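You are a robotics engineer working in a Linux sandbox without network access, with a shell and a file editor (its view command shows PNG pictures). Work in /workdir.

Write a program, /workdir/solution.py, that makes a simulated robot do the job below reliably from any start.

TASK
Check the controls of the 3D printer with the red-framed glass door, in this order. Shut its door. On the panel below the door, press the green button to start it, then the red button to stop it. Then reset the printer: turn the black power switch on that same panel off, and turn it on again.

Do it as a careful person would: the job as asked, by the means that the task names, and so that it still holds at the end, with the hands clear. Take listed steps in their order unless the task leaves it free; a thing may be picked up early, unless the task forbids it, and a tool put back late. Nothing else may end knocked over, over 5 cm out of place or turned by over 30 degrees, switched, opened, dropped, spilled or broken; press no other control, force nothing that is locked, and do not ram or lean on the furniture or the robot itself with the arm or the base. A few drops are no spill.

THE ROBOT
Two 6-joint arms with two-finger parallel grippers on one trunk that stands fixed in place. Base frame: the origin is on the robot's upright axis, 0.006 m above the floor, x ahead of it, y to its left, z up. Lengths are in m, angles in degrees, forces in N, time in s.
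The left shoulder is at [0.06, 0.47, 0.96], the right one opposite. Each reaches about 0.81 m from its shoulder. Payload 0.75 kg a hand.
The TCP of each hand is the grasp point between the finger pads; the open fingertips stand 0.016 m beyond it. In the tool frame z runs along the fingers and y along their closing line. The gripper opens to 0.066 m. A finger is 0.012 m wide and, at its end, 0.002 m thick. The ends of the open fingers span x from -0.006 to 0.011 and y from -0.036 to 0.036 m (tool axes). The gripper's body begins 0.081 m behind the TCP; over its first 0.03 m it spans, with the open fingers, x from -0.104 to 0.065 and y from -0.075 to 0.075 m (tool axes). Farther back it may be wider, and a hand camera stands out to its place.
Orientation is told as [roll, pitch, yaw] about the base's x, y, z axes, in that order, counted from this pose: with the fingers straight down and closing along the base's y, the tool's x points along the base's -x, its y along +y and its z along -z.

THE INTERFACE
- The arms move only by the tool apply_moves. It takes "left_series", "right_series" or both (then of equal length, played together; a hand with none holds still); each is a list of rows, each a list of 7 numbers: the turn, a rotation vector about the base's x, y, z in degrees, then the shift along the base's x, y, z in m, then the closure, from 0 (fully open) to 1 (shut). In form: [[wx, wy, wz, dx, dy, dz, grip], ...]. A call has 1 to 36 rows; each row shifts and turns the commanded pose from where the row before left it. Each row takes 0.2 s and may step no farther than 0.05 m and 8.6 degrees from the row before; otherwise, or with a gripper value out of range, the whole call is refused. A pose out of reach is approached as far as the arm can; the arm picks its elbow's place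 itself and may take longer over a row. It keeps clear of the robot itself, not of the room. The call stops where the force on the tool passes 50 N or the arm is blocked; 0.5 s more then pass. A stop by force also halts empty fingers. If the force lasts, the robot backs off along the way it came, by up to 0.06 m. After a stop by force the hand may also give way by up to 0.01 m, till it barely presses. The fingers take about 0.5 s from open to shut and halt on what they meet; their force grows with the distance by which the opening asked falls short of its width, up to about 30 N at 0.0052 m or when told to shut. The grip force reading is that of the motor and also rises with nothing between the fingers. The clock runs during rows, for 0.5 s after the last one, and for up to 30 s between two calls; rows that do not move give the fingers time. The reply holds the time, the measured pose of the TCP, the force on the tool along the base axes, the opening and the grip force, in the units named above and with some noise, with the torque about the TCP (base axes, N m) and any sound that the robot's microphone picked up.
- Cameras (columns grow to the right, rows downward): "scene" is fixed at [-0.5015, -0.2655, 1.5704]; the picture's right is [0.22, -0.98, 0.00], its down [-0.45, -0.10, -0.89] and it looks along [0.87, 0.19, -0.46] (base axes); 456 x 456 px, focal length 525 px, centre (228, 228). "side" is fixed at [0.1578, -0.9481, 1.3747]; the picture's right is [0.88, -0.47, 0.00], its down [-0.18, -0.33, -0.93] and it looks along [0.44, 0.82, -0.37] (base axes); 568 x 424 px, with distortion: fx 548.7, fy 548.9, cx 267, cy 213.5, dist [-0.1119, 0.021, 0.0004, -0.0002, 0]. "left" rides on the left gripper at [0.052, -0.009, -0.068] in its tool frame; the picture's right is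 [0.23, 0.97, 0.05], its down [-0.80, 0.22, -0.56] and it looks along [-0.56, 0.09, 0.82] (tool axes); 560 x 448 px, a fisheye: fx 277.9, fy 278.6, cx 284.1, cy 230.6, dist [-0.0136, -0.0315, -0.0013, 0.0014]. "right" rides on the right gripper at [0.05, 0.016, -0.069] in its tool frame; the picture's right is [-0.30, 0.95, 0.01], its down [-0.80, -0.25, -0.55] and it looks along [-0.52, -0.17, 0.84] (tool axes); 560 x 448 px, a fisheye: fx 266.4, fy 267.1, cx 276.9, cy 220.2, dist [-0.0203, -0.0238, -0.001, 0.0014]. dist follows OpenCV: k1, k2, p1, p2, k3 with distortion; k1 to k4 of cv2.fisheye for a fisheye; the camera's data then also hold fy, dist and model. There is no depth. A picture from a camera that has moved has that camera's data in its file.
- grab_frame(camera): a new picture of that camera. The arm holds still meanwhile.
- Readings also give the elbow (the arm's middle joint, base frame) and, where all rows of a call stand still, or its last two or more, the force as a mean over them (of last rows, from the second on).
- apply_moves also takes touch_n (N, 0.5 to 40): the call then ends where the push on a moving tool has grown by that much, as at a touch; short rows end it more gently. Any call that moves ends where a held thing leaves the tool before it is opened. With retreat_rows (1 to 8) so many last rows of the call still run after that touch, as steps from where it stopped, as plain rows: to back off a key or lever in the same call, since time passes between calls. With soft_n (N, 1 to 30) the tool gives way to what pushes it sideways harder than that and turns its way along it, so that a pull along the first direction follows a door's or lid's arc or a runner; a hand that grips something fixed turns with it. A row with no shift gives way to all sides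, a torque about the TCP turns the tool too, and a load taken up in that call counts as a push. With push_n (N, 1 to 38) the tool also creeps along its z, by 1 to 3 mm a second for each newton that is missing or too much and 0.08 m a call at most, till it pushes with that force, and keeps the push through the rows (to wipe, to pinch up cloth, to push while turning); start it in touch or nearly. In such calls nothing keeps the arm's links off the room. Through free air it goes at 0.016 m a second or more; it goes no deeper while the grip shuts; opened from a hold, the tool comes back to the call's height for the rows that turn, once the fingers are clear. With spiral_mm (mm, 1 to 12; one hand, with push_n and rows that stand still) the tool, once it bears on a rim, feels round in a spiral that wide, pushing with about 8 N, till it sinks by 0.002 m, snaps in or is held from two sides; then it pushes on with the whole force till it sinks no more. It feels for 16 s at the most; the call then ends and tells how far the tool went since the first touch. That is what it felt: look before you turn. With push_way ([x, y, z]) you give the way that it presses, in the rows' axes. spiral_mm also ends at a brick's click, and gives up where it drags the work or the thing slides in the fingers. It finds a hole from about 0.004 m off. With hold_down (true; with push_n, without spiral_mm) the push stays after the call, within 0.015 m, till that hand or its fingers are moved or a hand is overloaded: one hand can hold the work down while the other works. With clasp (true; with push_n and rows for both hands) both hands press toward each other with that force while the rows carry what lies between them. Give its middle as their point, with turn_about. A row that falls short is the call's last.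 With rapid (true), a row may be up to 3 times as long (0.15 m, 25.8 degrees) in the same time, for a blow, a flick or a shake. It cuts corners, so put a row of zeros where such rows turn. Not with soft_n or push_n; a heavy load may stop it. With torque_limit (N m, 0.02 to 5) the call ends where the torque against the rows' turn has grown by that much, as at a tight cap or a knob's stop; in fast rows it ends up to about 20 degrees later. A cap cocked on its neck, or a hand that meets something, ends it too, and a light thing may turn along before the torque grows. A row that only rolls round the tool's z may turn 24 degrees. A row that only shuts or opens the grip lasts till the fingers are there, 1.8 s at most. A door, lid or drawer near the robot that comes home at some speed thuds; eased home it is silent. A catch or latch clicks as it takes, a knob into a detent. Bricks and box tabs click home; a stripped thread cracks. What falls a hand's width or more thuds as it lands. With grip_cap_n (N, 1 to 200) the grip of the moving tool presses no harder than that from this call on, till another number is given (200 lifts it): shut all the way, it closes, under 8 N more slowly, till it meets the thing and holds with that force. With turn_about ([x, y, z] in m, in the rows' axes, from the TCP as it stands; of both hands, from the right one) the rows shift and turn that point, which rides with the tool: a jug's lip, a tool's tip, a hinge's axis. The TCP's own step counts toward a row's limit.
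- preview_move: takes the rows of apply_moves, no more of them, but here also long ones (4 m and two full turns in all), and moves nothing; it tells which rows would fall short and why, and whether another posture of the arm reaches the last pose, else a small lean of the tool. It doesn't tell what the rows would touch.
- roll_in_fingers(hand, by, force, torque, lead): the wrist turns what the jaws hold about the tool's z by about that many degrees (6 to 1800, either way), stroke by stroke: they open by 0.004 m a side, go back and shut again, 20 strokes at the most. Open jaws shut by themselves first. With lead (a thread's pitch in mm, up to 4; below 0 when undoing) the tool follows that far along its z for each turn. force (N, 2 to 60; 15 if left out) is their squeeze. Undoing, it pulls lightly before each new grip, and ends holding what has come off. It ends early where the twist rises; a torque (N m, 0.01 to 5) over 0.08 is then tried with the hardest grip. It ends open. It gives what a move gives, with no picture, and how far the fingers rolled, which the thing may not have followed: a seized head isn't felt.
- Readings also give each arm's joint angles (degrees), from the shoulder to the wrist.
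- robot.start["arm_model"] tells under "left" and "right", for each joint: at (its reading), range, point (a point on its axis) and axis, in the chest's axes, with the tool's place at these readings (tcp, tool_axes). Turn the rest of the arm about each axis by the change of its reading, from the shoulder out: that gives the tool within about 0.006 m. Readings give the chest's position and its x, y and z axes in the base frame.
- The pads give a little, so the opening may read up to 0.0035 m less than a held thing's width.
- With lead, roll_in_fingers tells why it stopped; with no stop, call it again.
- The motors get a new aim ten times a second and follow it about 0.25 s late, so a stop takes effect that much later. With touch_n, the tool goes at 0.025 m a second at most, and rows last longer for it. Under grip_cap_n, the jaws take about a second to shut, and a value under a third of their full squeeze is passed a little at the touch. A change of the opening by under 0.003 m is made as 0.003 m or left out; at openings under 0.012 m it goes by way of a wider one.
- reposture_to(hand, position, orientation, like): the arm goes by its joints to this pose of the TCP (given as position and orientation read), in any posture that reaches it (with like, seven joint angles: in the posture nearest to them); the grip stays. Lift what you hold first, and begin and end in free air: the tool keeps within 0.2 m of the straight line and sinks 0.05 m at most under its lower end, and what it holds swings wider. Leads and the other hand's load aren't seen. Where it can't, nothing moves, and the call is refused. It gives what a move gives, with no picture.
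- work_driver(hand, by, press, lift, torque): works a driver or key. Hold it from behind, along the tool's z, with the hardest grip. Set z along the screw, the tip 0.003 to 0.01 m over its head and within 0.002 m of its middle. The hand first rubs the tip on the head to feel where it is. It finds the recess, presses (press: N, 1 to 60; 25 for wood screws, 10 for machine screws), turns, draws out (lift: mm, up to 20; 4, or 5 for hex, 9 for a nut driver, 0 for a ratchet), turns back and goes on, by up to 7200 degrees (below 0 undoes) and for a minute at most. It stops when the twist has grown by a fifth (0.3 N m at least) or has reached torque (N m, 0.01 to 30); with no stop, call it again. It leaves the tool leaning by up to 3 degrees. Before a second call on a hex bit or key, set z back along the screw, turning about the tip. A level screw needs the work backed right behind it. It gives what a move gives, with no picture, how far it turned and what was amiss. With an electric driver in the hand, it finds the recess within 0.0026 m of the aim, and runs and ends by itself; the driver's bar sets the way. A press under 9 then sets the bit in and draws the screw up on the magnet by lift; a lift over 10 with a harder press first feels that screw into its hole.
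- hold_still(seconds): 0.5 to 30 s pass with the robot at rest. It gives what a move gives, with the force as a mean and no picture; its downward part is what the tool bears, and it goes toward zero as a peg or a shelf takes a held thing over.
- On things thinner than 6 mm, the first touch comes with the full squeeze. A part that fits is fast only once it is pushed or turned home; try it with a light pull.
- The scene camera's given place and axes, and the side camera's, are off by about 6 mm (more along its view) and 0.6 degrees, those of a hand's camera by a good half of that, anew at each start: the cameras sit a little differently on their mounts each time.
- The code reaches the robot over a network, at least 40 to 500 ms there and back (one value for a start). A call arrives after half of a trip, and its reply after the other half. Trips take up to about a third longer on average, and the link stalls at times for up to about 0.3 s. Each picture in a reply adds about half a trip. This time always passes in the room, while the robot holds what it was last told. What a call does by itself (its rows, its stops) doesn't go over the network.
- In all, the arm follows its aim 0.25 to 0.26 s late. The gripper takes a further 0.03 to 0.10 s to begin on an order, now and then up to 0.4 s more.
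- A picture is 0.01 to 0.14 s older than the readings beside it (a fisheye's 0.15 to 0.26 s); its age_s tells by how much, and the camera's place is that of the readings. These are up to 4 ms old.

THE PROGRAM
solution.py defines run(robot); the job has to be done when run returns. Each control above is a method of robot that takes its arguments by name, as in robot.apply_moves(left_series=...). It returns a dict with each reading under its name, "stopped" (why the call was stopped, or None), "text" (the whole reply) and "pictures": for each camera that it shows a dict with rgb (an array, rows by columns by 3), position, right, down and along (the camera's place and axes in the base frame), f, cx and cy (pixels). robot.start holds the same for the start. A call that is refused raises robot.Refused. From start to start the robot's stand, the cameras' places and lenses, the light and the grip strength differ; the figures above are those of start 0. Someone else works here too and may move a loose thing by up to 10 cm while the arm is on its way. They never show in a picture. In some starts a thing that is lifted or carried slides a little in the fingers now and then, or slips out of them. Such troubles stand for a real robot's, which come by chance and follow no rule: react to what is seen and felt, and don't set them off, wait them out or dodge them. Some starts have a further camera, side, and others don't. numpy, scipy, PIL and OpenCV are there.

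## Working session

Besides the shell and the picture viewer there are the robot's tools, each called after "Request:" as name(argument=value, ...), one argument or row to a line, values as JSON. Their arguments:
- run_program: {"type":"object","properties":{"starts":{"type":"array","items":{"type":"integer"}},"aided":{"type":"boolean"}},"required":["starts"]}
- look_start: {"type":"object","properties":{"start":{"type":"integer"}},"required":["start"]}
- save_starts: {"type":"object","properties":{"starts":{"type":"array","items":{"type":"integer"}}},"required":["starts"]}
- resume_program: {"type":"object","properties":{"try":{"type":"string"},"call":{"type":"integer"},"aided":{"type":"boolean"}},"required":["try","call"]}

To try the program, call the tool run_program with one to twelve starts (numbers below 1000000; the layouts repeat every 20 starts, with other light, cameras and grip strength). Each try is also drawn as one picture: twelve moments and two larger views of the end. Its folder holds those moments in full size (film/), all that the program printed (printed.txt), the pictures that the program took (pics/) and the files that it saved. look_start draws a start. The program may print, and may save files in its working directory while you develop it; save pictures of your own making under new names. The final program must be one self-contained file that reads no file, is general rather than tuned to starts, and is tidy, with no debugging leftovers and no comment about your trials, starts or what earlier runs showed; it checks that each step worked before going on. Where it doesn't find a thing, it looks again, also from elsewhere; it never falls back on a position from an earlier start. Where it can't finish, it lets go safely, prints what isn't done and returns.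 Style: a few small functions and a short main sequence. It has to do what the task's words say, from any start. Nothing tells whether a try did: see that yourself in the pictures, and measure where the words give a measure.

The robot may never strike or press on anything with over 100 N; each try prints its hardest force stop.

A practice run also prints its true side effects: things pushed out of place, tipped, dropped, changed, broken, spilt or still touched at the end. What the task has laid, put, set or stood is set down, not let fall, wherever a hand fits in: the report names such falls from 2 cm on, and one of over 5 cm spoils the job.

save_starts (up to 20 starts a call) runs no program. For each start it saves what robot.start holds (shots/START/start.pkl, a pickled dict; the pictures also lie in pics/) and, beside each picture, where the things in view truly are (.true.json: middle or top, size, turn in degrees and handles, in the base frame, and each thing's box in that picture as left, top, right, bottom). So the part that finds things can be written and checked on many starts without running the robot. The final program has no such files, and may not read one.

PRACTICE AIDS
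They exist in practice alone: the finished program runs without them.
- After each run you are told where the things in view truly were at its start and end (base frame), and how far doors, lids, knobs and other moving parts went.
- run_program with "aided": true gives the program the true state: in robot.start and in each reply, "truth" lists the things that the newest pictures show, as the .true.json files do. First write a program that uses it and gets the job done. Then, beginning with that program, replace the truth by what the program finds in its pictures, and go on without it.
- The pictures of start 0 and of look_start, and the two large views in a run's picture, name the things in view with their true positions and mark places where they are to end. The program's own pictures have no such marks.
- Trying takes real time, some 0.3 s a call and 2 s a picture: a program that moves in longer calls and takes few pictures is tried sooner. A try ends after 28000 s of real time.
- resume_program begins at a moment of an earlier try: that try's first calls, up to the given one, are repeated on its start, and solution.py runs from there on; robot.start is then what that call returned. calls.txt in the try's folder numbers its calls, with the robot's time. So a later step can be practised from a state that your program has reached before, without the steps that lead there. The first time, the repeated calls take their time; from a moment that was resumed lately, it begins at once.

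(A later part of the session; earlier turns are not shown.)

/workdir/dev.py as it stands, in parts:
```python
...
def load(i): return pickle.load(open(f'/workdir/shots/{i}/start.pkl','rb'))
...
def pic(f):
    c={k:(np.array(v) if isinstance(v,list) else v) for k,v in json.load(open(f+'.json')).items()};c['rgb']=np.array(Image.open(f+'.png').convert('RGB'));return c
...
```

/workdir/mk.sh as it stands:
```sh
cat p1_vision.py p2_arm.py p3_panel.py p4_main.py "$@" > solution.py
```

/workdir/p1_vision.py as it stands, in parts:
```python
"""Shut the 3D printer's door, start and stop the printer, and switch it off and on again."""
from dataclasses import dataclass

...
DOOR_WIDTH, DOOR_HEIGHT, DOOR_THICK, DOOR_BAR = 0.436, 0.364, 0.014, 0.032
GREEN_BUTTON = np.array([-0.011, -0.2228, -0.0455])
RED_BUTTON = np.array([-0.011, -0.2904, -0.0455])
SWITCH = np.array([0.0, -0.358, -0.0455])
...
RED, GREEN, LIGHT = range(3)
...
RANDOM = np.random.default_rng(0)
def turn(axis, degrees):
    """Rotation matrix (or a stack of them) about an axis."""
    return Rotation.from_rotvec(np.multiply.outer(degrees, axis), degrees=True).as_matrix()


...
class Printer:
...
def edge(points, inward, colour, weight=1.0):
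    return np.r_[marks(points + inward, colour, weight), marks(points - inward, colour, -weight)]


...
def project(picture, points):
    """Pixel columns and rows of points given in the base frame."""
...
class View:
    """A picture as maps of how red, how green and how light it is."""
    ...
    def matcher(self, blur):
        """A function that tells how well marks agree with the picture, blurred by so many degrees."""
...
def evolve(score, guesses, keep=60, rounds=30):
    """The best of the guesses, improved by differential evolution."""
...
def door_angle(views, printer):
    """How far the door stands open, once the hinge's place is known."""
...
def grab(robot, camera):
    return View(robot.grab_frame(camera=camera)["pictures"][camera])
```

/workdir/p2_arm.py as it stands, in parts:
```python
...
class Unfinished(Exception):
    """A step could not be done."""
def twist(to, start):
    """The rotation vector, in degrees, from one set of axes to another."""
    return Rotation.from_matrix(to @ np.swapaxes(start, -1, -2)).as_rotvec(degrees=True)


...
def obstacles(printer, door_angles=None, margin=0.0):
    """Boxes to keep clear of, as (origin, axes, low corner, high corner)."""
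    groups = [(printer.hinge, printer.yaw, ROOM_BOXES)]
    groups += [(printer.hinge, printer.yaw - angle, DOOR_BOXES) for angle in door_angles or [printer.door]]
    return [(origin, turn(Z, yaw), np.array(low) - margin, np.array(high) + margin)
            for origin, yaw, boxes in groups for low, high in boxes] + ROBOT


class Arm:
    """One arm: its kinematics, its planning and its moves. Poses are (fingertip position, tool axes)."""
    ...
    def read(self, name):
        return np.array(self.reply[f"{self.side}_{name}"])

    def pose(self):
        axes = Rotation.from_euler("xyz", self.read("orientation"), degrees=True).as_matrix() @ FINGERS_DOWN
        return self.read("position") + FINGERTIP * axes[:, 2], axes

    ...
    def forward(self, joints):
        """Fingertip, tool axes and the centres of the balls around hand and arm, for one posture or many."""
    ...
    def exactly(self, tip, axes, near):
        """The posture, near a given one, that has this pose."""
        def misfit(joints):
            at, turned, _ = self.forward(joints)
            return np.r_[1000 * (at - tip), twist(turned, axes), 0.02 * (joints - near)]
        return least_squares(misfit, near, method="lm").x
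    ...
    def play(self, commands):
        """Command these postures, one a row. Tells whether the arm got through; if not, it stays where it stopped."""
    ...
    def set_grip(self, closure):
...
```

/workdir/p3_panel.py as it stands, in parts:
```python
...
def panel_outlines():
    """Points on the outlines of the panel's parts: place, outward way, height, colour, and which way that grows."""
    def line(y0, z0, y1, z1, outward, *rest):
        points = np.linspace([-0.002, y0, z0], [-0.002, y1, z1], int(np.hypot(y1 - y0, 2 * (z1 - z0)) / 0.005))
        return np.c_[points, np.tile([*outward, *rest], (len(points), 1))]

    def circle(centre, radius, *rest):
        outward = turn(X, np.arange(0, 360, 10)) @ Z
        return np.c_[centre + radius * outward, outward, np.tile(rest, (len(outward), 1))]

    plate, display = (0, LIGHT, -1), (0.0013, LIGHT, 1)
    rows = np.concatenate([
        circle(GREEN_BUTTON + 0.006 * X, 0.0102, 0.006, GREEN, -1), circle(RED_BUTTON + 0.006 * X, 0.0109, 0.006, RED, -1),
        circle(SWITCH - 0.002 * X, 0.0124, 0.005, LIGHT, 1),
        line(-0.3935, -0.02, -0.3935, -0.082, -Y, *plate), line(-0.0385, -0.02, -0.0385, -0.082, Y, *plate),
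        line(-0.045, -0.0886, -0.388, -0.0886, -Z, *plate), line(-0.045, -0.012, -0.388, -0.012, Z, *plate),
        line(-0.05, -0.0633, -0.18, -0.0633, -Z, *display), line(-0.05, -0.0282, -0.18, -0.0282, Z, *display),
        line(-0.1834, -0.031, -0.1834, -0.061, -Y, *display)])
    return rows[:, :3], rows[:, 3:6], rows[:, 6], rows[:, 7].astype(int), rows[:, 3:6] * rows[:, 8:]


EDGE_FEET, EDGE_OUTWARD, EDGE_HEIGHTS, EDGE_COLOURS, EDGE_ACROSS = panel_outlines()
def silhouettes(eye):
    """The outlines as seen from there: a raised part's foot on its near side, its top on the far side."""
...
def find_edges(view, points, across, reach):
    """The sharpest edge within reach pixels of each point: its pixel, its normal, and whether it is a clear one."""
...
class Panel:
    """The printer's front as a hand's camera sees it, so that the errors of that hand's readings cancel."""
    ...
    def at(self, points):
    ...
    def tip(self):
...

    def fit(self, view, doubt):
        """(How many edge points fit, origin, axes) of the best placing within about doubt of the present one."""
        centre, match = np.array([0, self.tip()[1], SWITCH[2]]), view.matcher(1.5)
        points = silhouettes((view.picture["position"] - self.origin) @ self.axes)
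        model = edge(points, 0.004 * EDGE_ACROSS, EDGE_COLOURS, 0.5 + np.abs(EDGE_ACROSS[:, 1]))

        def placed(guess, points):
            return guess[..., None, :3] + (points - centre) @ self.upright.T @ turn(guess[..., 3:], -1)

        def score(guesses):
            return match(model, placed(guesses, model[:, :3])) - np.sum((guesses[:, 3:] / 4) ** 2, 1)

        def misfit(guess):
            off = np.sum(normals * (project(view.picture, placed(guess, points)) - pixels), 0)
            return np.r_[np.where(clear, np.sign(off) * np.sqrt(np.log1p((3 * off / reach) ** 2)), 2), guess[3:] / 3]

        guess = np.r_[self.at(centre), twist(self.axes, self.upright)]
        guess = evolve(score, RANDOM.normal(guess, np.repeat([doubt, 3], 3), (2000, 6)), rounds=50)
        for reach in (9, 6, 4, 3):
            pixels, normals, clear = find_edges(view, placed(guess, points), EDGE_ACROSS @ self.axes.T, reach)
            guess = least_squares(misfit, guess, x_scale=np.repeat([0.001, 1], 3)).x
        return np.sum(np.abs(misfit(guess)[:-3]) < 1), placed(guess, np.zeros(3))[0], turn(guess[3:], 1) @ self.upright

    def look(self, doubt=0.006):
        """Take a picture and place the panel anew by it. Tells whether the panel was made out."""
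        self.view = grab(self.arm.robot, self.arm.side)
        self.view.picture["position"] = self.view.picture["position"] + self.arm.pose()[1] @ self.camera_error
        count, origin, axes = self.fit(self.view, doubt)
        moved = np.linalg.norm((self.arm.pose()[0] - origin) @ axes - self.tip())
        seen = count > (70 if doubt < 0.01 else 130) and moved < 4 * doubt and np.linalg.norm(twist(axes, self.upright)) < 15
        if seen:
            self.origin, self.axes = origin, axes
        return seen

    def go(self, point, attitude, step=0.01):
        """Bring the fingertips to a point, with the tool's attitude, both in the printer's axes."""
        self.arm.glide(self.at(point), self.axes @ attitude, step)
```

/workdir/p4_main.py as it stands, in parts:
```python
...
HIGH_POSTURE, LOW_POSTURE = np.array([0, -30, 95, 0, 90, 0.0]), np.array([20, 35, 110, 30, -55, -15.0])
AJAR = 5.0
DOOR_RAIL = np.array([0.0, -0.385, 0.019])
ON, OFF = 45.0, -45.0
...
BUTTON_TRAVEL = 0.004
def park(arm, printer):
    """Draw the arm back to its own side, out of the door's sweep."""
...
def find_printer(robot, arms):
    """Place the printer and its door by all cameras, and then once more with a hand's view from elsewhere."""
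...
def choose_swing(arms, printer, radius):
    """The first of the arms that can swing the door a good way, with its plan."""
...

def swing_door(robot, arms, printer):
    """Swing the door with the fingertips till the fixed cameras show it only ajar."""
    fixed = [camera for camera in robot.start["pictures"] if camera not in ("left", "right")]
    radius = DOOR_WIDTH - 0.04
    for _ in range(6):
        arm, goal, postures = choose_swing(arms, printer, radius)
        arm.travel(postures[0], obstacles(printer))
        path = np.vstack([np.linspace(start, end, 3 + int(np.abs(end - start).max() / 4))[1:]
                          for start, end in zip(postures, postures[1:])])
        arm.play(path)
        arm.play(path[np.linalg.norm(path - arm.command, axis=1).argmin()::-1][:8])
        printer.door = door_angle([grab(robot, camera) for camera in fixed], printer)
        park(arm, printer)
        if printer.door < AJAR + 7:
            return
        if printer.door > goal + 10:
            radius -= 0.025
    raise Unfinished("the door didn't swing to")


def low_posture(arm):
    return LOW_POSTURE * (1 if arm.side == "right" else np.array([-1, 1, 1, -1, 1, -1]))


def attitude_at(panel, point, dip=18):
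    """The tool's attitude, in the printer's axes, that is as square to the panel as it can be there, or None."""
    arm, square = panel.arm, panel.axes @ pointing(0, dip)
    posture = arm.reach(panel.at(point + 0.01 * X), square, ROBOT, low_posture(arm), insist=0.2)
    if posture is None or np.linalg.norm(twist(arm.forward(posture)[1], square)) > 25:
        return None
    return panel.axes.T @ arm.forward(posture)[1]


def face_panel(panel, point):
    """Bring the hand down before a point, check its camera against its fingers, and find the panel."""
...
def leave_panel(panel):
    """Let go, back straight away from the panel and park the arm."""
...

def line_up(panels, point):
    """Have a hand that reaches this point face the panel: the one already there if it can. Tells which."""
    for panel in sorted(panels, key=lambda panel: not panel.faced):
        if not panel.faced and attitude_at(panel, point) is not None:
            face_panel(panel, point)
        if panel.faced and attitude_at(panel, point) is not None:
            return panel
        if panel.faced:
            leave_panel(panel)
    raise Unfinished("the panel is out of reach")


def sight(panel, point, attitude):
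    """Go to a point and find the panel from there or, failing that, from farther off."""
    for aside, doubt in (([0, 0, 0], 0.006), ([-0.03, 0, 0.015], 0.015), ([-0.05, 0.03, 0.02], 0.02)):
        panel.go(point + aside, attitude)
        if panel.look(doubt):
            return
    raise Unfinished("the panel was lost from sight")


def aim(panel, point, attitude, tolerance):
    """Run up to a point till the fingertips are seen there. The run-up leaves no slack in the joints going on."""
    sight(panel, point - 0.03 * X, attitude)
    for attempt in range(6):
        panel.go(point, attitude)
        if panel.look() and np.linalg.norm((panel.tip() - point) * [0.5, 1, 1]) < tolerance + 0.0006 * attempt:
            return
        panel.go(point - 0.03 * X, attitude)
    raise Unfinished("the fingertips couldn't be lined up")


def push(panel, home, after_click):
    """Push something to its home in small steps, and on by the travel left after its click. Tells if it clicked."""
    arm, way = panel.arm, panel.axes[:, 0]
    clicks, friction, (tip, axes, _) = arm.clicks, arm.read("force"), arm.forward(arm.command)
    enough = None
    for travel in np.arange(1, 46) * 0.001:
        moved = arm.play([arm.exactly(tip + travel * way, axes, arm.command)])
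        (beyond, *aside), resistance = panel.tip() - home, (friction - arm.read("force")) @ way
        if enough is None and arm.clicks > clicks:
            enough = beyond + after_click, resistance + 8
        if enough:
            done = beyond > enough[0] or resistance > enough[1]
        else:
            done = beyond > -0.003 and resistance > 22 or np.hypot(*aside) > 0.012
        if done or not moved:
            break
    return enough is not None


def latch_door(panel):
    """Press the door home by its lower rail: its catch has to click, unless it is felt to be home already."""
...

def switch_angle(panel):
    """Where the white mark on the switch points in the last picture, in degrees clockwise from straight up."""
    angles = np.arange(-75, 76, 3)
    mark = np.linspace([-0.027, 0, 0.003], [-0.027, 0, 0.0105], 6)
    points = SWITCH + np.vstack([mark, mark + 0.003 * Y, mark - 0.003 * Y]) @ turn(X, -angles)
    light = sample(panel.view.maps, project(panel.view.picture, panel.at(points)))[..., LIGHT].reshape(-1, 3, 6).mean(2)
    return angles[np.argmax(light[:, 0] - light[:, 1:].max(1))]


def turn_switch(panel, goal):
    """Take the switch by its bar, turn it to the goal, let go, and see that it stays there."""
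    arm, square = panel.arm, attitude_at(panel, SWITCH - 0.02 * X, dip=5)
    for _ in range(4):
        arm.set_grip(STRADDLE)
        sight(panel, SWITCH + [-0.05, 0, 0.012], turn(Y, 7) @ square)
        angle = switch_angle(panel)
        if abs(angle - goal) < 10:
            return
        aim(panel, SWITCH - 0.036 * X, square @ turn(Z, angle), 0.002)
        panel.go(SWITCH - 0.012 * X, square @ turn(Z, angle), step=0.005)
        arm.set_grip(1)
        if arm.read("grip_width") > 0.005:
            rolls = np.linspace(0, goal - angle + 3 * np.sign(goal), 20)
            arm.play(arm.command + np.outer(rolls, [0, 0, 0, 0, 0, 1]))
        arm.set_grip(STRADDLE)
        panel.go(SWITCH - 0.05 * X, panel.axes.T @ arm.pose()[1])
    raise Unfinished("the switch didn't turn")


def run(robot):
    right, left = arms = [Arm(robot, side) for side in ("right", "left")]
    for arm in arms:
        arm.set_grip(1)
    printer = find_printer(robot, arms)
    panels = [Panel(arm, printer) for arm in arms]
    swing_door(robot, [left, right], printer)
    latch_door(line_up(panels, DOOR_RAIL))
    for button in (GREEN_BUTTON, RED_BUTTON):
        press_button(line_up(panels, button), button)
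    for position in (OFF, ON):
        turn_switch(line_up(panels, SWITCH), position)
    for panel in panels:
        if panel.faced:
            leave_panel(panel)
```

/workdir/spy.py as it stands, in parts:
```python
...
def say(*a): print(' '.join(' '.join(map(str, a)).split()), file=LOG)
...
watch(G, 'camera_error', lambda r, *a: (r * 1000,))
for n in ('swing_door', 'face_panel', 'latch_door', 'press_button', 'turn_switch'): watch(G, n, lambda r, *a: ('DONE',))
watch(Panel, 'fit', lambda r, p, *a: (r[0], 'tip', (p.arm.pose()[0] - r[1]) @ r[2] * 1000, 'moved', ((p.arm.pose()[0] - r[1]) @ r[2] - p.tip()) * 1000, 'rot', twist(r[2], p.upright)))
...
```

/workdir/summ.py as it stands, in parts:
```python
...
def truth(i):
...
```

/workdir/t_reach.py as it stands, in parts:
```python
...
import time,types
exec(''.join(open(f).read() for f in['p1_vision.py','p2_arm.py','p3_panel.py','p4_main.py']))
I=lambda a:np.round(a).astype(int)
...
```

```bash
cd /workdir && sed -n '/latch_door DONE/,/turn_switch DONE/p' runs/011_start7/log.txt | grep -v glide | cut -c1-118 | head -72; cat runs/011_start7/printed.txt | head; ls runs/011_start7
```

```text
# latch_door DONE
# attitude_at [ 2 18 8]
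# attitude_at [ 2 18 8]
63 apply r 19 t 120 p [564.6 8.1 877. ] q [ 55 57 62 81 -45 -59] F [-12 -17 6] M [ -8 -17 -17] w 0.0
# go [ -48 -223 -44] err [-2.6 -0.6 -2.8]
64 pic right
# fit 288 tip [ -48.4 -222.1 -38.3] moved [2.1 1.4 8.5] rot [ 1.5 -1.8 -1.6]
65 apply r 5 t 122 p [595.6 6.3 871.3] q [ 52 62 53 87 -42 -66] F [-14 -18 7] M [-10 -17 -23] w 0.0
# go [ -18 -223 -44] err [ 0.3 -0.9 -1.3]
66 pic right
# fit 252 tip [ -19. -221.7 -43.1] moved [-1.4 1.9 2.2] rot [ 1.3 -1.9 -2. ]
67 apply r 1 t 123 p [596.3 6.7 871.3] q [ 52 62 52 87 -42 -66] F [-15 -17 7] M [-12 -19 -24] w 0.0
68 apply r 1 t 124 p [597.1 6.5 870.9] q [ 52 62 52 87 -42 -66] F [-15 -18 7] M [-12 -16 -26] w 0.0
69 apply r 1 t 125 p [598.2 6.8 871.6] q [ 52 62 52 87 -42 -67] F [-16 -18 6] M [ -9 -19 -25] w 0.0
70 apply r 1 t 126 p [599.2 6.8 871.9] q [ 52 62 51 87 -42 -67] F [-16 -18 6] M [ -8 -18 -27] w 0.0
71 apply r 1 t 126 p [600.5 6.1 871.4] q [ 52 62 51 88 -41 -67] F [-15 -17 6] M [-10 -19 -24] w 0.0
72 apply r 1 t 127 p [601.5 6.9 871.6] q [ 52 63 50 88 -41 -68] F [-19 -21 8] M [-3 -6 4] w 0.0
73 apply r 1 t 128 p [601.9 6.9 871.6] q [ 52 63 50 88 -41 -68] F [-20 -22 7] M [-3 -6 17] w 0.0
74 apply r 1 t 129 p [602.7 6.8 871.6] q [ 52 63 50 88 -41 -68] F [-22 -23 8] M [ -8 -11 0] w 0.0
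75 apply r 1 t 130 p [603.2 6.8 871.5] q [ 52 63 50 88 -41 -68] F [-23 -23 9] M [ -7 -14 -7] w 0.0
76 apply r 1 t 130 p [603.7 7. 871.5] q [ 52 63 50 89 -41 -69] F [-24 -25 8] M [-10 -12 -10] w 0.0
77 apply r 1 t 131 p [605.1 6.7 871.4] q [ 52 64 49 89 -41 -69] F [-26 -26 9] M [-5 -5 6] w 0.0 ['heard: click']
78 apply r 1 t 132 p [605.9 6.9 871.3] q [ 52 64 48 89 -41 -70] F [-29 -28 10] M [-1 -7 13] w 0.0
79 apply r 1 t 133 p [606.3 6.9 871.2] q [ 52 64 48 90 -41 -70] F [-33 -32 11] M [-4 -2 25] w 0.0
80 apply r 1 t 134 p [606.3 6.9 871.2] q [ 52 64 48 90 -41 -70] F [-33 -31 12] M [-4 -4 6] w 0.0
81 apply r 1 t 135 p [603.9 9.9 871.3] q [ 52 64 48 90 -42 -70] F [-1 5 0] M [-1 2 25] w 1.4 ['stopped in row 1 (right
82 repos r 0 t 135 p [603. 10.1 871. ] q [ 52 64 48 90 -42 -70] F [-16 -17 3] M [ 4 -2 24] w 1.3
# push True [-5 5 0]
83 apply r 5 t 137 p [563.1 3.4 861.9] q [ 55 58 62 83 -46 -60] F [ 12 16 -10] M [ 9 23 23] w 0.0
# go [ -51 -223 -44] err [-0.7 -3.1 -7.3]
# press_button DONE
# attitude_at [ 1 17 2]
# attitude_at [ 1 17 2]
84 apply r 8 t 140 p [565.3 -60.3 866.8] q [ 52 52 75 78 -50 -52] F [ 10 14 -10] M [ 8 22 19] w 0.0
# go [ -48 -290 -44] err [ 0.5 -0.7 -0.8]
85 pic right
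# fit 225 tip [ -48.5 -289.7 -50.7] moved [-1. 1.3 -5.9] rot [ 1.3 -2.4 -1.7]
86 apply r 5 t 142 p [595.4 -59.9 874.8] q [ 50 54 69 79 -48 -56] F [-13 -13 6] M [ -9 -21 -20] w 0.0
# go [ -18 -290 -44] err [-0.1 1.9 0.2]
87 pic right
# fit 190 tip [ -18.6 -290.9 -42. ] moved [-0.5 -2.4 1.8] rot [ 1.5 -1.9 -1.6]
88 apply r 1 t 143 p [596. -60.5 874.9] q [ 50 54 69 79 -47 -56] F [-15 -14 6] M [-11 -21 -24] w 0.0
89 apply r 1 t 144 p [597.2 -60. 874.8] q [ 50 54 68 79 -47 -56] F [-14 -14 6] M [-10 -22 -20] w 0.0
90 apply r 1 t 145 p [598. -60.6 874.3] q [ 50 54 68 79 -47 -56] F [-14 -14 7] M [ -6 -19 -24] w 0.0
91 apply r 1 t 146 p [599.2 -59.9 873.8] q [ 50 55 68 79 -47 -56] F [-13 -14 6] M [ -8 -22 -20] w 0.0
92 apply r 1 t 146 p [599.9 -60.9 873.9] q [ 49 55 68 79 -47 -56] F [-12 -12 6] M [-10 -18 -25] w 0.0
93 apply r 1 t 147 p [601.6 -60.4 874.1] q [ 49 55 67 79 -47 -57] F [-15 -14 7] M [-10 -24 -19] w 0.0
94 apply r 1 t 148 p [601.9 -60.3 874.4] q [ 49 55 67 79 -47 -57] F [-15 -15 6] M [-11 -21 -19] w 0.1
95 apply r 1 t 149 p [602.3 -60.3 874.2] q [ 49 55 67 79 -47 -57] F [-20 -17 6] M [ -4 -17 -11] w 0.1
96 apply r 1 t 150 p [602.8 -60.3 874.1] q [ 49 55 67 79 -47 -57] F [-20 -18 7] M [-14 -17 -15] w 0.1
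97 apply r 1 t 150 p [603.9 -60.1 874.1] q [ 49 55 66 80 -47 -57] F [-23 -19 8] M [-12 -21 -12] w 0.1
98 apply r 1 t 151 p [604.5 -60. 873.9] q [ 49 55 66 80 -47 -58] F [-23 -20 8] M [-14 -23 -26] w 0.1
99 apply r 1 t 152 p [605. -60. 873.9] q [ 49 56 66 80 -47 -58] F [-25 -20 8] M [-13 -25 -32] w 0.1 ['heard: click']
100 apply r 1 t 153 p [606.1 -60.3 874.2] q [ 49 56 66 80 -47 -58] F [-26 -22 9] M [-11 -29 -35] w 0.1
101 apply r 1 t 154 p [606.2 -60.3 874.1] q [ 49 56 66 80 -47 -58] F [-26 -19 9] M [ -5 -22 -40] w 0.1
102 apply r 1 t 154 p [606.4 -60. 874.1] q [ 49 56 65 80 -47 -58] F [-31 -25 10] M [-18 -20 -19] w 0.1
103 apply r 1 t 156 p [606. -59.8 874.1] q [ 49 56 65 81 -47 -59] F [-6 0 1] M [-1 4 29] w 0.1 ['stopped in row 1 (rig
104 repos r 0 t 156 p [605.4 -60. 874.2] q [ 49 56 65 81 -47 -59] F [-8 -2 1] M [-4 4 25] w 0.1
# push True [-2 -1 1]
105 apply r 6 t 158 p [564.2 -59.1 870.5] q [ 53 52 75 78 -51 -52] F [14 16 -9] M [ 9 27 20] w 0.0
# go [ -51 -290 -44] err [ 1.1 -0.6 -1.4]
# press_button DONE
# attitude_at [ 1 17 1]
# attitude_at [0 5 1]
106 apply r 2 t 160 p [563. -59.8 872. ] q [ 53 51 76 78 -51 -52] F [ 6 5 -8] M [-2 7 26] w 28.0
107 apply r 8 t 162 p [ 561.7 -125.1 881.1] q [ 48 44 92 64 -54 -37] F [ 10 13 -10] M [ 8 27 9] w 28.0
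# go [ -50 -358 -34] err [-0.6 1.2 1.6]
108 pic right
# fit 211 tip [ -52. -356.7 -36.4] moved [-1.4 0.2 -4.5] rot [ 1.6 -3.1 -1.1]
# switch_angle 45
109 apply r 9 t 165 p [ 547.6 -125.8 868.2] q [ 50 49 94 56 -65 16] F [1 0 5] M [-3 29 19] w 28.0
# go [ -66 -358 -46] err [-0.4 0.4 -0.6]
calls.txt
film
film.png
log.txt
pics
printed.txt
solution.py
```

```bash
cd /workdir && cp p3_panel.py p3_old.py && python3 - <<'E'
s=open('p3_panel.py').read()
a=s.index('    def fit(self'); b=s.index('    def go(self')
s=s[:a]+'''    def fit(self, view, doubt):
        """(How many edge points fit, origin, axes) of the best placing within about doubt of the present one."""
        centre, match = np.array([0, self.tip()[1], SWITCH[2]]), view.matcher(1.5)
        points = silhouettes((view.picture["position"] - self.origin) @ self.axes)
        model = edge(points, 0.004 * EDGE_ACROSS, EDGE_COLOURS, 0.5 + np.abs(EDGE_ACROSS[:, 1]))
        sway = 140 * doubt

        def placed(change, points):
            turned = (points - centre) @ self.axes.T @ turn(change[..., 3:], -sway)
            return self.at(centre) + doubt * change[..., None, :3] + turned

        def score(changes):
            return match(model, placed(changes, model[:, :3])) - 0.5 * np.sum(changes ** 2, 1)

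        def misfit(change):
            off = np.sum(normals * (project(view.picture, placed(change, points)) - pixels), 0)
            return np.r_[np.where(clear, np.sign(off) * np.sqrt(np.log1p((3 * off / reach) ** 2)), 2), 2 * change]

        change = evolve(score, RANDOM.normal(size=(2000, 6)), rounds=50)
        for reach in (9, 6, 4, 3):
            pixels, normals, clear = find_edges(view, placed(change, points), EDGE_ACROSS @ self.axes.T, reach)
            change = least_squares(misfit, change).x
        count = np.sum(np.abs(misfit(change)[:-6]) < 1)
        return count, placed(change, np.zeros(3))[0], turn(change[3:], sway) @ self.axes

    def look(self, doubt=0.005):
        """Take a picture and place the panel anew by it. Tells whether the panel was made out."""
        self.view = grab(self.arm.robot, self.arm.side)
        self.view.picture["position"] = self.view.picture["position"] + self.arm.pose()[1] @ self.camera_error
        count, origin, axes = self.fit(self.view, doubt)
        moved = np.linalg.norm((self.arm.pose()[0] - origin) @ axes - self.tip())
        seen = count > min(30 + 6000 * moved, 130) and np.linalg.norm(twist(axes, self.upright)) < 15
        if seen:
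            self.origin, self.axes = origin, axes
        return seen

'''+s[b:]
open('p3_panel.py','w').write(s)
E
cat > t_seq.py <<'E'
import os;os.environ['OMP_NUM_THREADS']='1';os.environ['OPENBLAS_NUM_THREADS']='1'
from dev import load,pose,pic,mont
import time,types,glob,sys,re
exec(''.join(open(f).read() for f in['p1_vision.py','p2_arm.py','p3_panel.py']))
np.set_printoptions(precision=1)
def toolpose(st,c,side):
    arm=Arm(types.SimpleNamespace(start=st),side);tip,ax=arm.pose();c0=st['pictures'][side]
    M=lambda c:np.array([c['right'],c['down'],c['along']]).T
    R=M(c)@M(c0).T
    return c['position']+R@(tip-c0['position']),R@ax
A=lambda s:np.array(s.split(),float)
def seq(d):
    i=int(d.split('start')[1]);st=load(i);L=open(d+'/log.txt').read().split('\n')
    fs=[f for f in sorted(glob.glob(d+'/pics/*.png')) if '/000_' not in f];k=-1;out=[]
    for l in L:
        if re.match(r'\d+ pic',l): k+=1
        elif l.startswith('# fit_printer'): m=re.search(r'\[(.*)\] (\S+)',l);pr=Printer(A(m[1])/1000,float(m[2]),0)
        elif l.startswith('# camera_error'): ce=A(re.search(r'\[(.*)\]',l)[1])/1000;first=True
        elif l.startswith('# fit '):
            side=fs[k].split('_')[-1][:-4];c=pic(fs[k][:-4]);tp=toolpose(st,c,side);c['position']=c['position']+tp[1]@ce
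            out.append((c,tp,pr,first,l));first=False
    return out
if __name__=='__main__':
  for d in sys.argv[1:]:
    print(d)
    for c,tp,pr,first,l in seq('runs/'+d):
        if first: pn=Panel(types.SimpleNamespace(pose=lambda:tp),pr)
        b=pn.tip();q,pn.origin,pn.axes=pn.fit(View(c),.02 if first else .005)
        o=[A(x) for x in re.findall(r'\[(.*?)\]',l)]
        print(' ',q,l.split()[2],'moved',(pn.tip()-b)*1000,'vs old',pn.tip()*1000-o[0],'rot',twist(pn.axes,pn.upright),o[2])
E
python3 t_seq.py 011_start15 011_start2
```

```text
011_start15
  350 350 moved [-11.7  21.4   4.3] vs old [-0.2  0.1 -0.6] rot [-0.1 -2.4 -3.9] [-0.3 -2.6 -4. ]
  310 309 moved [ 8.4 -4.6  8.5] vs old [-0.  -0.1  0.1] rot [ 0.1 -2.  -4. ] [ 0.5 -1.7 -4. ]
  245 246 moved [-0.8 -1.9 -0.2] vs old [0.6 0.3 0.3] rot [ 0.3 -2.  -3.9] [ 0.5 -1.8 -4. ]
  249 249 moved [0.2 0.4 0.1] vs old [0.8 0.2 0.1] rot [ 0.4 -1.9 -4. ] [ 0.6 -1.7 -4. ]
  259 259 moved [-2.5  2.4 -3.8] vs old [-0.4 -0.1  0.2] rot [ 0.3 -1.8 -3.8] [ 0.3 -1.8 -3.9]
  212 211 moved [-1.5 -2.3  0.9] vs old [ 0.7  0.4 -0.2] rot [ 0.5 -1.9 -4. ] [ 0.6 -1.9 -4. ]
  204 203 moved [ 0.4 -0.7 -0.3] vs old [0.6 0.3 0.1] rot [ 0.5 -2.  -3.9] [ 0.5 -1.9 -4. ]
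  226 227 moved [-2.4  2.4 -3.9] vs old [ 0.1  0.1 -0.5] rot [ 0.2 -2.1 -4. ] [-0.2 -2.5 -4.1]
  141 141 moved [-0.3  0.3 -2.4] vs old [ 0.1 -0.3 -0.6] rot [-0.1 -2.4 -3.8] [-0.6 -2.8 -3.7]
  126 126 moved [-0.7 -2.2  1.4] vs old [ 0.4 -0.   0.4] rot [-0.1 -2.4 -3.8] [-0.2 -2.4 -3.8]
  125 126 moved [0.  0.1 0.4] vs old [ 0.   0.2 -0. ] rot [-0.2 -2.4 -3.8] [-0.3 -2.5 -3.8]
  223 223 moved [0.9 1.8 1. ] vs old [-0.2  0.2  0.1] rot [-0.  -2.6 -3.9] [-0.  -2.5 -4. ]
  225 226 moved [-0.1  0.  -0.1] vs old [ 0.1 -0.2  0.2] rot [-0.1 -2.4 -4. ] [-0.1 -2.4 -4. ]
  166 88 moved [ 0.7  2.3 -2.4] vs old [ 0.4 -0.2 -1.2] rot [-0.4 -2.  -3.7] [-2.5 -1.3 -3.5]
  124 55 moved [-1.5 -1.4  0.8] vs old [-0.7 -3.4 -1.1] rot [-0.  -2.1 -3.8] [-3.4  1.5  2.6]
  109 60 moved [-0.2  0.3 -0. ] vs old [ 0.6 -1.4 -1.2] rot [ 0.1 -2.  -4. ] [-2.8 -1.1 -2.2]
  106 57 moved [ 0.5 -0.3  0.8] vs old [-0.  -1.4 -2.2] rot [ 0.1 -2.  -4.2] [-3.2 -1.2 -2.1]
  111 54 moved [ 0.4 -0.3 -0.8] vs old [-0.  -1.3 -1.6] rot [ 0.2 -2.  -4.2] [-3.3 -1.4 -2.1]
  113 61 moved [-0.3 -0.3  0.2] vs old [-0.2 -2.5 -1.3] rot [ 0.2 -1.9 -4.3] [-2.3 -0.2  0.2]
  114 56 moved [-0.2  0.  -0.2] vs old [-1.9 -4.7 -1.2] rot [ 0.2 -1.9 -4.4] [-2.9  2.4  4.1]
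011_start2
  347 347 moved [-8.8  8.  18.6] vs old [0.  0.1 1.1] rot [-0.5  1.  -1. ] [-0.4  1.3 -1.1]
  296 295 moved [-1.3 -6.6 -7.1] vs old [-0.2  0.4 -0.1] rot [0.2 1.1 0.2] [0.2 1.3 0.3]
  265 264 moved [-0.2  0.2 -2.7] vs old [0.1 0.3 1. ] rot [0.4 1.2 0.6] [0.4 1.2 0.6]
  286 285 moved [0.1 0.4 0.4] vs old [0.1 0.1 0.3] rot [0.3 1.2 0.5] [0.3 1.2 0.5]
  275 275 moved [1.6 1.4 3.1] vs old [-0.1 -0.5  0.2] rot [ 0.1  1.2 -0.1] [ 0.1  1.2 -0.1]
  214 211 moved [-0.7 -0.6 -0.8] vs old [ 0.3  0.6 -0.8] rot [0.2 1.3 0.1] [0.2 1.4 0.1]
  235 236 moved [1.8 2.6 1.9] vs old [-0.3 -0.  -0.1] rot [-0.1  1.4 -0.8] [-0.   1.4 -0.9]
  145 145 moved [-1.5  0.3  2. ] vs old [-0.6 -0.1 -1.6] rot [-0.3  1.4 -1. ] [-0.3  1.1 -1.3]
  128 128 moved [-0.9 -1.  -2.3] vs old [-0.2  0.4 -0.5] rot [-0.2  1.4 -1. ] [-0.1  1.5 -1.1]
  130 130 moved [-0.1 -0.1 -0.5] vs old [0.1 0.7 0.6] rot [-0.2  1.5 -1.1] [-0.2  1.6 -1.1]
  217 217 moved [2.8 0.1 1. ] vs old [-0.3  0.2 -0.3] rot [ 0.1  1.4 -0.9] [ 0.1  1.2 -0.9]
  212 211 moved [-0.   0.4 -0.3] vs old [-0.1 -0.2  0.1] rot [ 0.1  1.5 -0.8] [ 0.1  1.7 -0.8]
  146 81 moved [-1.1  3.2  1.1] vs old [-0.7  0.5 -2.9] rot [-0.3  1.7 -1.3] [-2.6 -0.6 -1.5]
  106 58 moved [-1.8 -0.6 -1.5] vs old [-0.6  1.  -3.1] rot [-0.3  1.8 -1.4] [-3.4 -1.4 -1.1]
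  101 65 moved [ 0.1  0.4 -0.3] vs old [-0.5 -1.5 -1.5] rot [-0.3  1.8 -1.5] [-2.8  0.6  1.4]
  101 102 moved [ 0.3 -0.3 -0. ] vs old [-0.3  0.9  0.3] rot [-0.3  1.9 -1.6] [-0.2  2.5 -2.1]
  218 216 moved [ 2.8 -2.9  0.6] vs old [ 0.  -0.2  0. ] rot [ 0.2  1.8 -0.9] [ 0.1  1.7 -0.8]
```

```bash
cd /workdir && python3 - <<'E'
from dev import *
for r in range(3):
    print([round(np.degrees(pose(i)[2])) for i in range(20*r,20*r+20)])
print(set(truth(i)['test printer power switch']['now'] for i in range(60)))
print([i for i in range(60) if 'side' not in load(i)['pictures']])
for i in range(20):
    P,y,a=pose(i);print(i,P,round(np.degrees(y)))
print(truth(0).keys())
E
cat t_find.py
```

```text
[90, 91, 84, 67, 63, 98, 86, 67, 108, 60, 74, 67, 82, 79, 71, 59, 54, 89, 84, 81]
[90, 91, 84, 67, 63, 98, 86, 67, 108, 60, 74, 67, 82, 79, 71, 59, 54, 89, 84, 81]
[90, 91, 84, 67, 63, 98, 86, 67, 108, 60, 74, 67, 82, 79, 71, 59, 54, 89, 84, 81]
{90.0}
[]
0 [ 0.665 -0.038  0.909] 2
1 [0.532 0.151 0.911] 0
2 [0.663 0.199 0.921] -7
3 [0.644 0.235 0.916] -1
4 [ 0.747 -0.435  0.923] -50
5 [0.639 0.169 0.922] 5
6 [0.526 0.176 0.906] -1
7 [0.635 0.234 0.908] 0
8 [0.646 0.272 0.914] 5
9 [ 0.681 -0.374  0.919] -52
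10 [0.689 0.109 0.909] -2
11 [0.596 0.281 0.914] -4
12 [0.575 0.157 0.909] -5
13 [0.573 0.227 0.916] 0
14 [ 0.733 -0.369  0.923] -39
15 [ 0.77  -0.396  0.918] -45
16 [ 0.714 -0.178  0.916] -39
17 [0.618 0.238 0.918] -2
18 [0.601 0.233 0.92 ] -3
19 [0.603 0.227 0.915] -4
dict_keys(['test printer door', 'test printer print cube button', 'test printer stop button', 'test printer power switch', 'viewing booth lamp dial'])
import os;os.environ['OMP_NUM_THREADS']='1';os.environ['OPENBLAS_NUM_THREADS']='1'
from dev import *
import p1_vision as V,time,sys
from multiprocessing import Pool
cv2.setNumThreads(1)
def f(i):
    P,y,a=pose(i);t=np.r_[P,np.degrees([y,y-a])];out=[]
    pics=load(i)['pictures']
    for cams in(['scene','right','left'],['scene','right','left','side']):
        vs=[V.View(pics[c]) for c in cams if c in pics];t0=time.time()
        s,p=V.fit_printer(vs)
        x=np.r_[p.hinge,p.yaw,p.yaw-p.door]
        edge=lambda x:x[:3]+V.turn(V.Z,x[4])@[0,-.42,.25]
        out.append(np.r_[(x-t)*[1000,1000,1000,1,1],1000*np.linalg.norm(edge(x)-edge(t)),s,time.time()-t0])
    return out
with Pool(2) as p: A=np.array(p.map(f,range(int(sys.argv[1]),int(sys.argv[2]))))
np.set_printoptions(precision=0)
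for k in range(2):
    a=A[:,k];print('rms',np.sqrt((a**2).mean(0)),'\nmax',abs(a).max(0),'scores',np.sort(a[:,6])[:8])
    for i,r in enumerate(a):
        if np.linalg.norm(r[:3])>25 or abs(r[3])>3 or r[5]>25: print(i+int(sys.argv[1]),r)
```

```bash
cd /workdir && python3 - <<'E'
s=open('p3_panel.py').read()
a=s.index('    def fit(self'); b=s.index('    def go(self')
s=s[:a]+'''    def fit(self, view, doubt):
        """(How many edge points fit, origin, axes) of the best placing within about doubt of the present one."""
        centre, sway, match = np.array([0, self.tip()[1], SWITCH[2]]), 140 * doubt, view.matcher(1.5)
        points = silhouettes((view.picture["position"] - self.origin) @ self.axes)
        model = edge(points, 0.004 * EDGE_ACROSS, EDGE_COLOURS, 0.5 + np.abs(EDGE_ACROSS[:, 1]))

        def placed(change, points):
            turned = (points - centre) @ self.axes.T @ turn(change[..., 3:], -sway)
            return self.at(centre) + doubt * change[..., None, :3] + turned

        def score(changes):
            return match(model, placed(changes, model[:, :3])) - 0.5 * np.sum(changes ** 2, 1)

        def misfit(change, reach, pixels, normals, clear):
            off = np.sum(normals * (project(view.picture, placed(change, points)) - pixels), 0)
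            return np.r_[np.where(clear, np.sign(off) * np.sqrt(np.log1p((3 * off / reach) ** 2)), 2), 2 * change]

        def snap(change):
            for reach in (9, 6, 4, 3):
                edges = reach, *find_edges(view, placed(change, points), EDGE_ACROSS @ self.axes.T, reach)
                change = least_squares(misfit, change, args=edges).x
            count = np.sum(np.abs(misfit(change, *edges)[:-6]) < 1)
            return count, placed(change, np.zeros(3))[0], turn(change[3:], sway) @ self.axes

        starts = np.zeros(6), evolve(score, RANDOM.normal(size=(2000, 6)), rounds=50)
        return max(map(snap, starts), key=lambda fit: fit[0])

    def look(self, doubt=0.005):
        """Take a picture and place the panel anew by it. Tells whether the panel was made out."""
        tip, tool_axes = self.arm.pose()
        self.view = grab(self.arm.robot, self.arm.side)
        self.view.picture["position"] = self.view.picture["position"] + tool_axes @ self.camera_error
        count, origin, axes = self.fit(self.view, doubt)
        moved, tilt = np.linalg.norm([(tip - origin) @ axes - self.tip(), twist(axes, self.upright)], axis=1)
        seen = count > 50 + 4000 * doubt and moved < 4 * doubt and tilt < 15
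        if seen:
            self.origin, self.axes = origin, axes
        return seen

'''+s[b:]
s=s.replace('''        circle(GREEN_BUTTON + 0.006 * X, 0.0102, 0.006, GREEN, -1), circle(RED_BUTTON + 0.006 * X, 0.0109, 0.006, RED, -1),
        circle(SWITCH''','''        circle(GREEN_BUTTON + 0.006 * X, 0.0102, 0.006, GREEN, -1),
        circle(RED_BUTTON + 0.006 * X, 0.0109, 0.006, RED, -1),
        circle(SWITCH''')
open('p3_panel.py','w').write(s)

s=open('p4_main.py').read()
a=s.index('def swing_door'); b=s.index('def low_posture')
s=s[:a]+'''def swing_door(arms, printer):
    """Swing the door with the fingertips till the fixed cameras show it only ajar."""
    robot, radius = arms[0].robot, DOOR_WIDTH - 0.04
    fixed = [camera for camera in robot.start["pictures"] if camera not in ("left", "right")]
    for _ in range(6):
        arm, goal, postures = choose_swing(arms, printer, radius)
        arm.travel(postures[0], obstacles(printer))
        path = np.vstack([np.linspace(start, end, 3 + int(np.abs(end - start).max() / 4))[1:]
                          for start, end in zip(postures, postures[1:])])
        arm.play(path)
        arm.play(path[np.linalg.norm(path - arm.command, axis=1).argmin()::-1][:8])
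        printer.door = door_angle([grab(robot, camera) for camera in fixed], printer)
        park(arm, printer)
        if printer.door < NEARLY_SHUT:
            return
        if printer.door > goal + 10:
            radius -= 0.025
    raise Unfinished("the door didn't swing to")


'''+s[b:]
s=s.replace("AJAR = 5.0\n","AJAR, NEARLY_SHUT = 5.0, 12.0\n")
a=s.index('def sight'); b=s.index('def switch_angle')
s=s[:a]+'''def sight(panel, point, attitude):
    """Go to a point and find the panel from there or, failing that, from farther off."""
    for aside, doubt in (([0, 0, 0], 0.007), ([-0.03, 0, 0.015], 0.015), ([-0.05, 0.03, 0.02], 0.02)):
        panel.go(point + aside, attitude)
        if panel.look(doubt):
            return
    raise Unfinished("the panel was lost from sight")


def aim(panel, point, attitude, tolerance):
    """Run up to a point till the fingertips are there. The run-up leaves no slack in the joints for going on."""
    for attempt in range(6):
        panel.go(point - 0.03 * X, attitude)
        panel.go(point, attitude)
        panel.look()
        if np.linalg.norm((panel.tip() - point) * [0.5, 1, 1]) < tolerance + 0.0006 * attempt:
            return
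    raise Unfinished("the fingertips couldn't be lined up")


def push(panel, home, after_click):
    """Push something to its home in small steps, and on by the travel left after its click. Tells if it clicked."""
    arm, way = panel.arm, panel.axes[:, 0]
    clicks, friction, (tip, axes, _) = arm.clicks, arm.read("force"), arm.forward(arm.command)
    enough = None
    for travel in np.arange(1, 46) * 0.001:
        moved = arm.play([arm.exactly(tip + travel * way, axes, arm.command)])
        (beyond, *aside), resistance = panel.tip() - home, (friction - arm.read("force")) @ way
        progress = np.array([beyond, travel, resistance])
        if enough is None and arm.clicks > clicks:
            enough = progress + [after_click, 2.5 * after_click, 6]
        if enough is None:
            done = beyond > -0.003 and resistance > 22 or np.hypot(*aside) > 0.012
        else:
            done = any(progress > enough)
        if done or not moved:
            break
    return enough is not None


def shut_door(panels):
    """Swing the door to and press it home by its lower rail: its catch has to click, or it has to be felt home."""
    printer = panels[0].printer
    if printer.door >= NEARLY_SHUT:
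        swing_door([panel.arm for panel in reversed(panels)], printer)
    panel = line_up(panels, DOOR_RAIL)
    attitude, clear = attitude_at(panel, DOOR_RAIL), panel.tip()[0] * X + DOOR_RAIL
    for _ in range(3):
        panel.go(clear, attitude)
        panel.go(DOOR_RAIL - 0.015 * X, attitude, step=0.005)
        latched = push(panel, DOOR_RAIL, after_click=0.004) or panel.tip()[0] > -0.003
        panel.go(DOOR_RAIL - 0.06 * X, attitude)
        if latched:
            printer.door = 0.0
            return
    raise Unfinished("the door didn't latch")


def press_button(panels, button):
    """Press a button all the way in; it has to click."""
    panel, spot = line_up(panels, button), button + 0.0015 * Z
    attitude = attitude_at(panel, button)
    for _ in range(3):
        sight(panel, spot - 0.037 * X, attitude)
        aim(panel, spot - 0.007 * X, attitude, 0.003)
        clicked = push(panel, spot + BUTTON_TRAVEL * X, after_click=0.0017)
        panel.go(spot - 0.04 * X, attitude)
        if clicked:
            return
    raise Unfinished("the button didn't click")


'''+s[b:]
s=s.replace('''def turn_switch(panel, goal):
    """Take the switch by its bar, turn it to the goal, let go, and see that it stays there."""
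''','''def turn_switch(panels, goal):
    """Take the switch by its bar, turn it to the goal, let go, and see that it stays there."""
    panel = line_up(panels, SWITCH)
''')
a=s.index('def run(robot)')
s=s[:a]+'''def withdraw(panels):
    for panel in panels:
        if panel.faced:
            leave_panel(panel)


def persist(step, panels, *target):
    """Do a step; if it fails, draw back and begin it afresh."""
    try:
        step(panels, *target)
    except (Unfinished, panels[0].arm.robot.Refused):
        withdraw(panels)
        step(panels, *target)


def run(robot):
    arms, panels = [Arm(robot, "right"), Arm(robot, "left")], []
    to_do = {"shut the door": [shut_door],
             "press the green button": [press_button, GREEN_BUTTON],
             "press the red button": [press_button, RED_BUTTON],
             "turn the switch off": [turn_switch, OFF],
             "turn the switch on": [turn_switch, ON],
             "draw the hand back": [withdraw]}
    try:
        printer = find_printer(robot, arms)
        panels = [Panel(arm, printer) for arm in arms]
        for name, (step, *target) in list(to_do.items()):
            persist(step, panels, *target)
            del to_do[name]
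    except (Unfinished, robot.Refused) as trouble:
        print(f"Not done: {', '.join(to_do)}. Reason: {trouble}.")
        with suppress(Unfinished, robot.Refused):
            withdraw(panels)
'''
open('p4_main.py','w').write(s)
s=open('p1_vision.py').read()
s=s.replace("from dataclasses","from contextlib import suppress\nfrom dataclasses")
open('p1_vision.py','w').write(s)
E
grep -n "def find_printer" -A14 p4_main.py
```

```text
20:def find_printer(robot, arms):
21-    """Place the printer and its door by all cameras, and then once more with a hand's view from elsewhere."""
22-    views = [View(picture) for picture in robot.start["pictures"].values()]
23-    _, printer = fit_printer(views)
24-    for arm in arms:
25-        park(arm, printer)
26-        views.append(grab(robot, arm.side))
27-        score, printer = fit_printer(views)
28-        if score > 80:
29-            return printer
30-    raise Unfinished("the printer wasn't found")
31-
32-
33-def plan_swing(arm, printer, radius):
34-    """Door angles and postures by which the fingertips swing the door as far towards shut as this arm can."""
```

```bash
cd /workdir && python3 - <<'E'
s=open('p4_main.py').read()
a=s.index('def line_up'); b=s.index('def sight')
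s=s[:a]+'''def line_up(panels, point, dip=18):
    """Face the panel with a hand that reaches the point, best the one already there: (its panel, its attitude)."""
    for panel in sorted(panels, key=lambda panel: not panel.faced):
        if not panel.faced and attitude_at(panel, point, dip) is not None:
            face_panel(panel, point)
        if panel.faced:
            attitude = attitude_at(panel, point, dip)
            if attitude is not None:
                return panel, attitude
            leave_panel(panel)
    raise Unfinished("the panel is out of reach")


'''+s[b:]
s=s.replace("def attitude_at(panel, point, dip=18):","def attitude_at(panel, point, dip):")
s=s.replace('''    panel = line_up(panels, DOOR_RAIL)
    attitude, clear = attitude_at(panel, DOOR_RAIL), panel.tip()[0] * X + DOOR_RAIL
''','''    panel, attitude = line_up(panels, DOOR_RAIL)
    clear = DOOR_RAIL + panel.tip()[0] * X
''')
s=s.replace('''    panel, spot = line_up(panels, button), button + 0.0015 * Z
    attitude = attitude_at(panel, button)
''','''    panel, attitude = line_up(panels, button)
    spot = button + 0.0015 * Z
''')
s=s.replace('''    panel = line_up(panels, SWITCH)
    arm, square = panel.arm, attitude_at(panel, SWITCH - 0.02 * X, dip=5)
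''','''    panel, square = line_up(panels, SWITCH - 0.02 * X, dip=5)
    arm = panel.arm
''')
s=s.replace('''    try:
        printer = find_printer''','''    try:
        for arm in arms:
            arm.set_grip(1)
        printer = find_printer''')
open('p4_main.py','w').write(s)
s=open('spy.py').read()
s=s.replace("'latch_door'","'shut_door'")
s=s.replace("def run(robot):\n","""_persist = persist
def persist(step, *a):
    def st(*a):
        try: step(*a)
        except Exception as e: say('RETRY Unfinished:', repr(e)); raise
    _persist(st, *a)
def run(robot):
    if NOSIDE: robot.start['pictures'].pop('side', None)
""")
open('spy.py','w').write(s)
E
echo "NOSIDE = True" > ns1.py; echo "NOSIDE = False" > ns0.py; sh mk.sh spy.py ns1.py; python3 -c "import solution"
```

```text
(no output)
```

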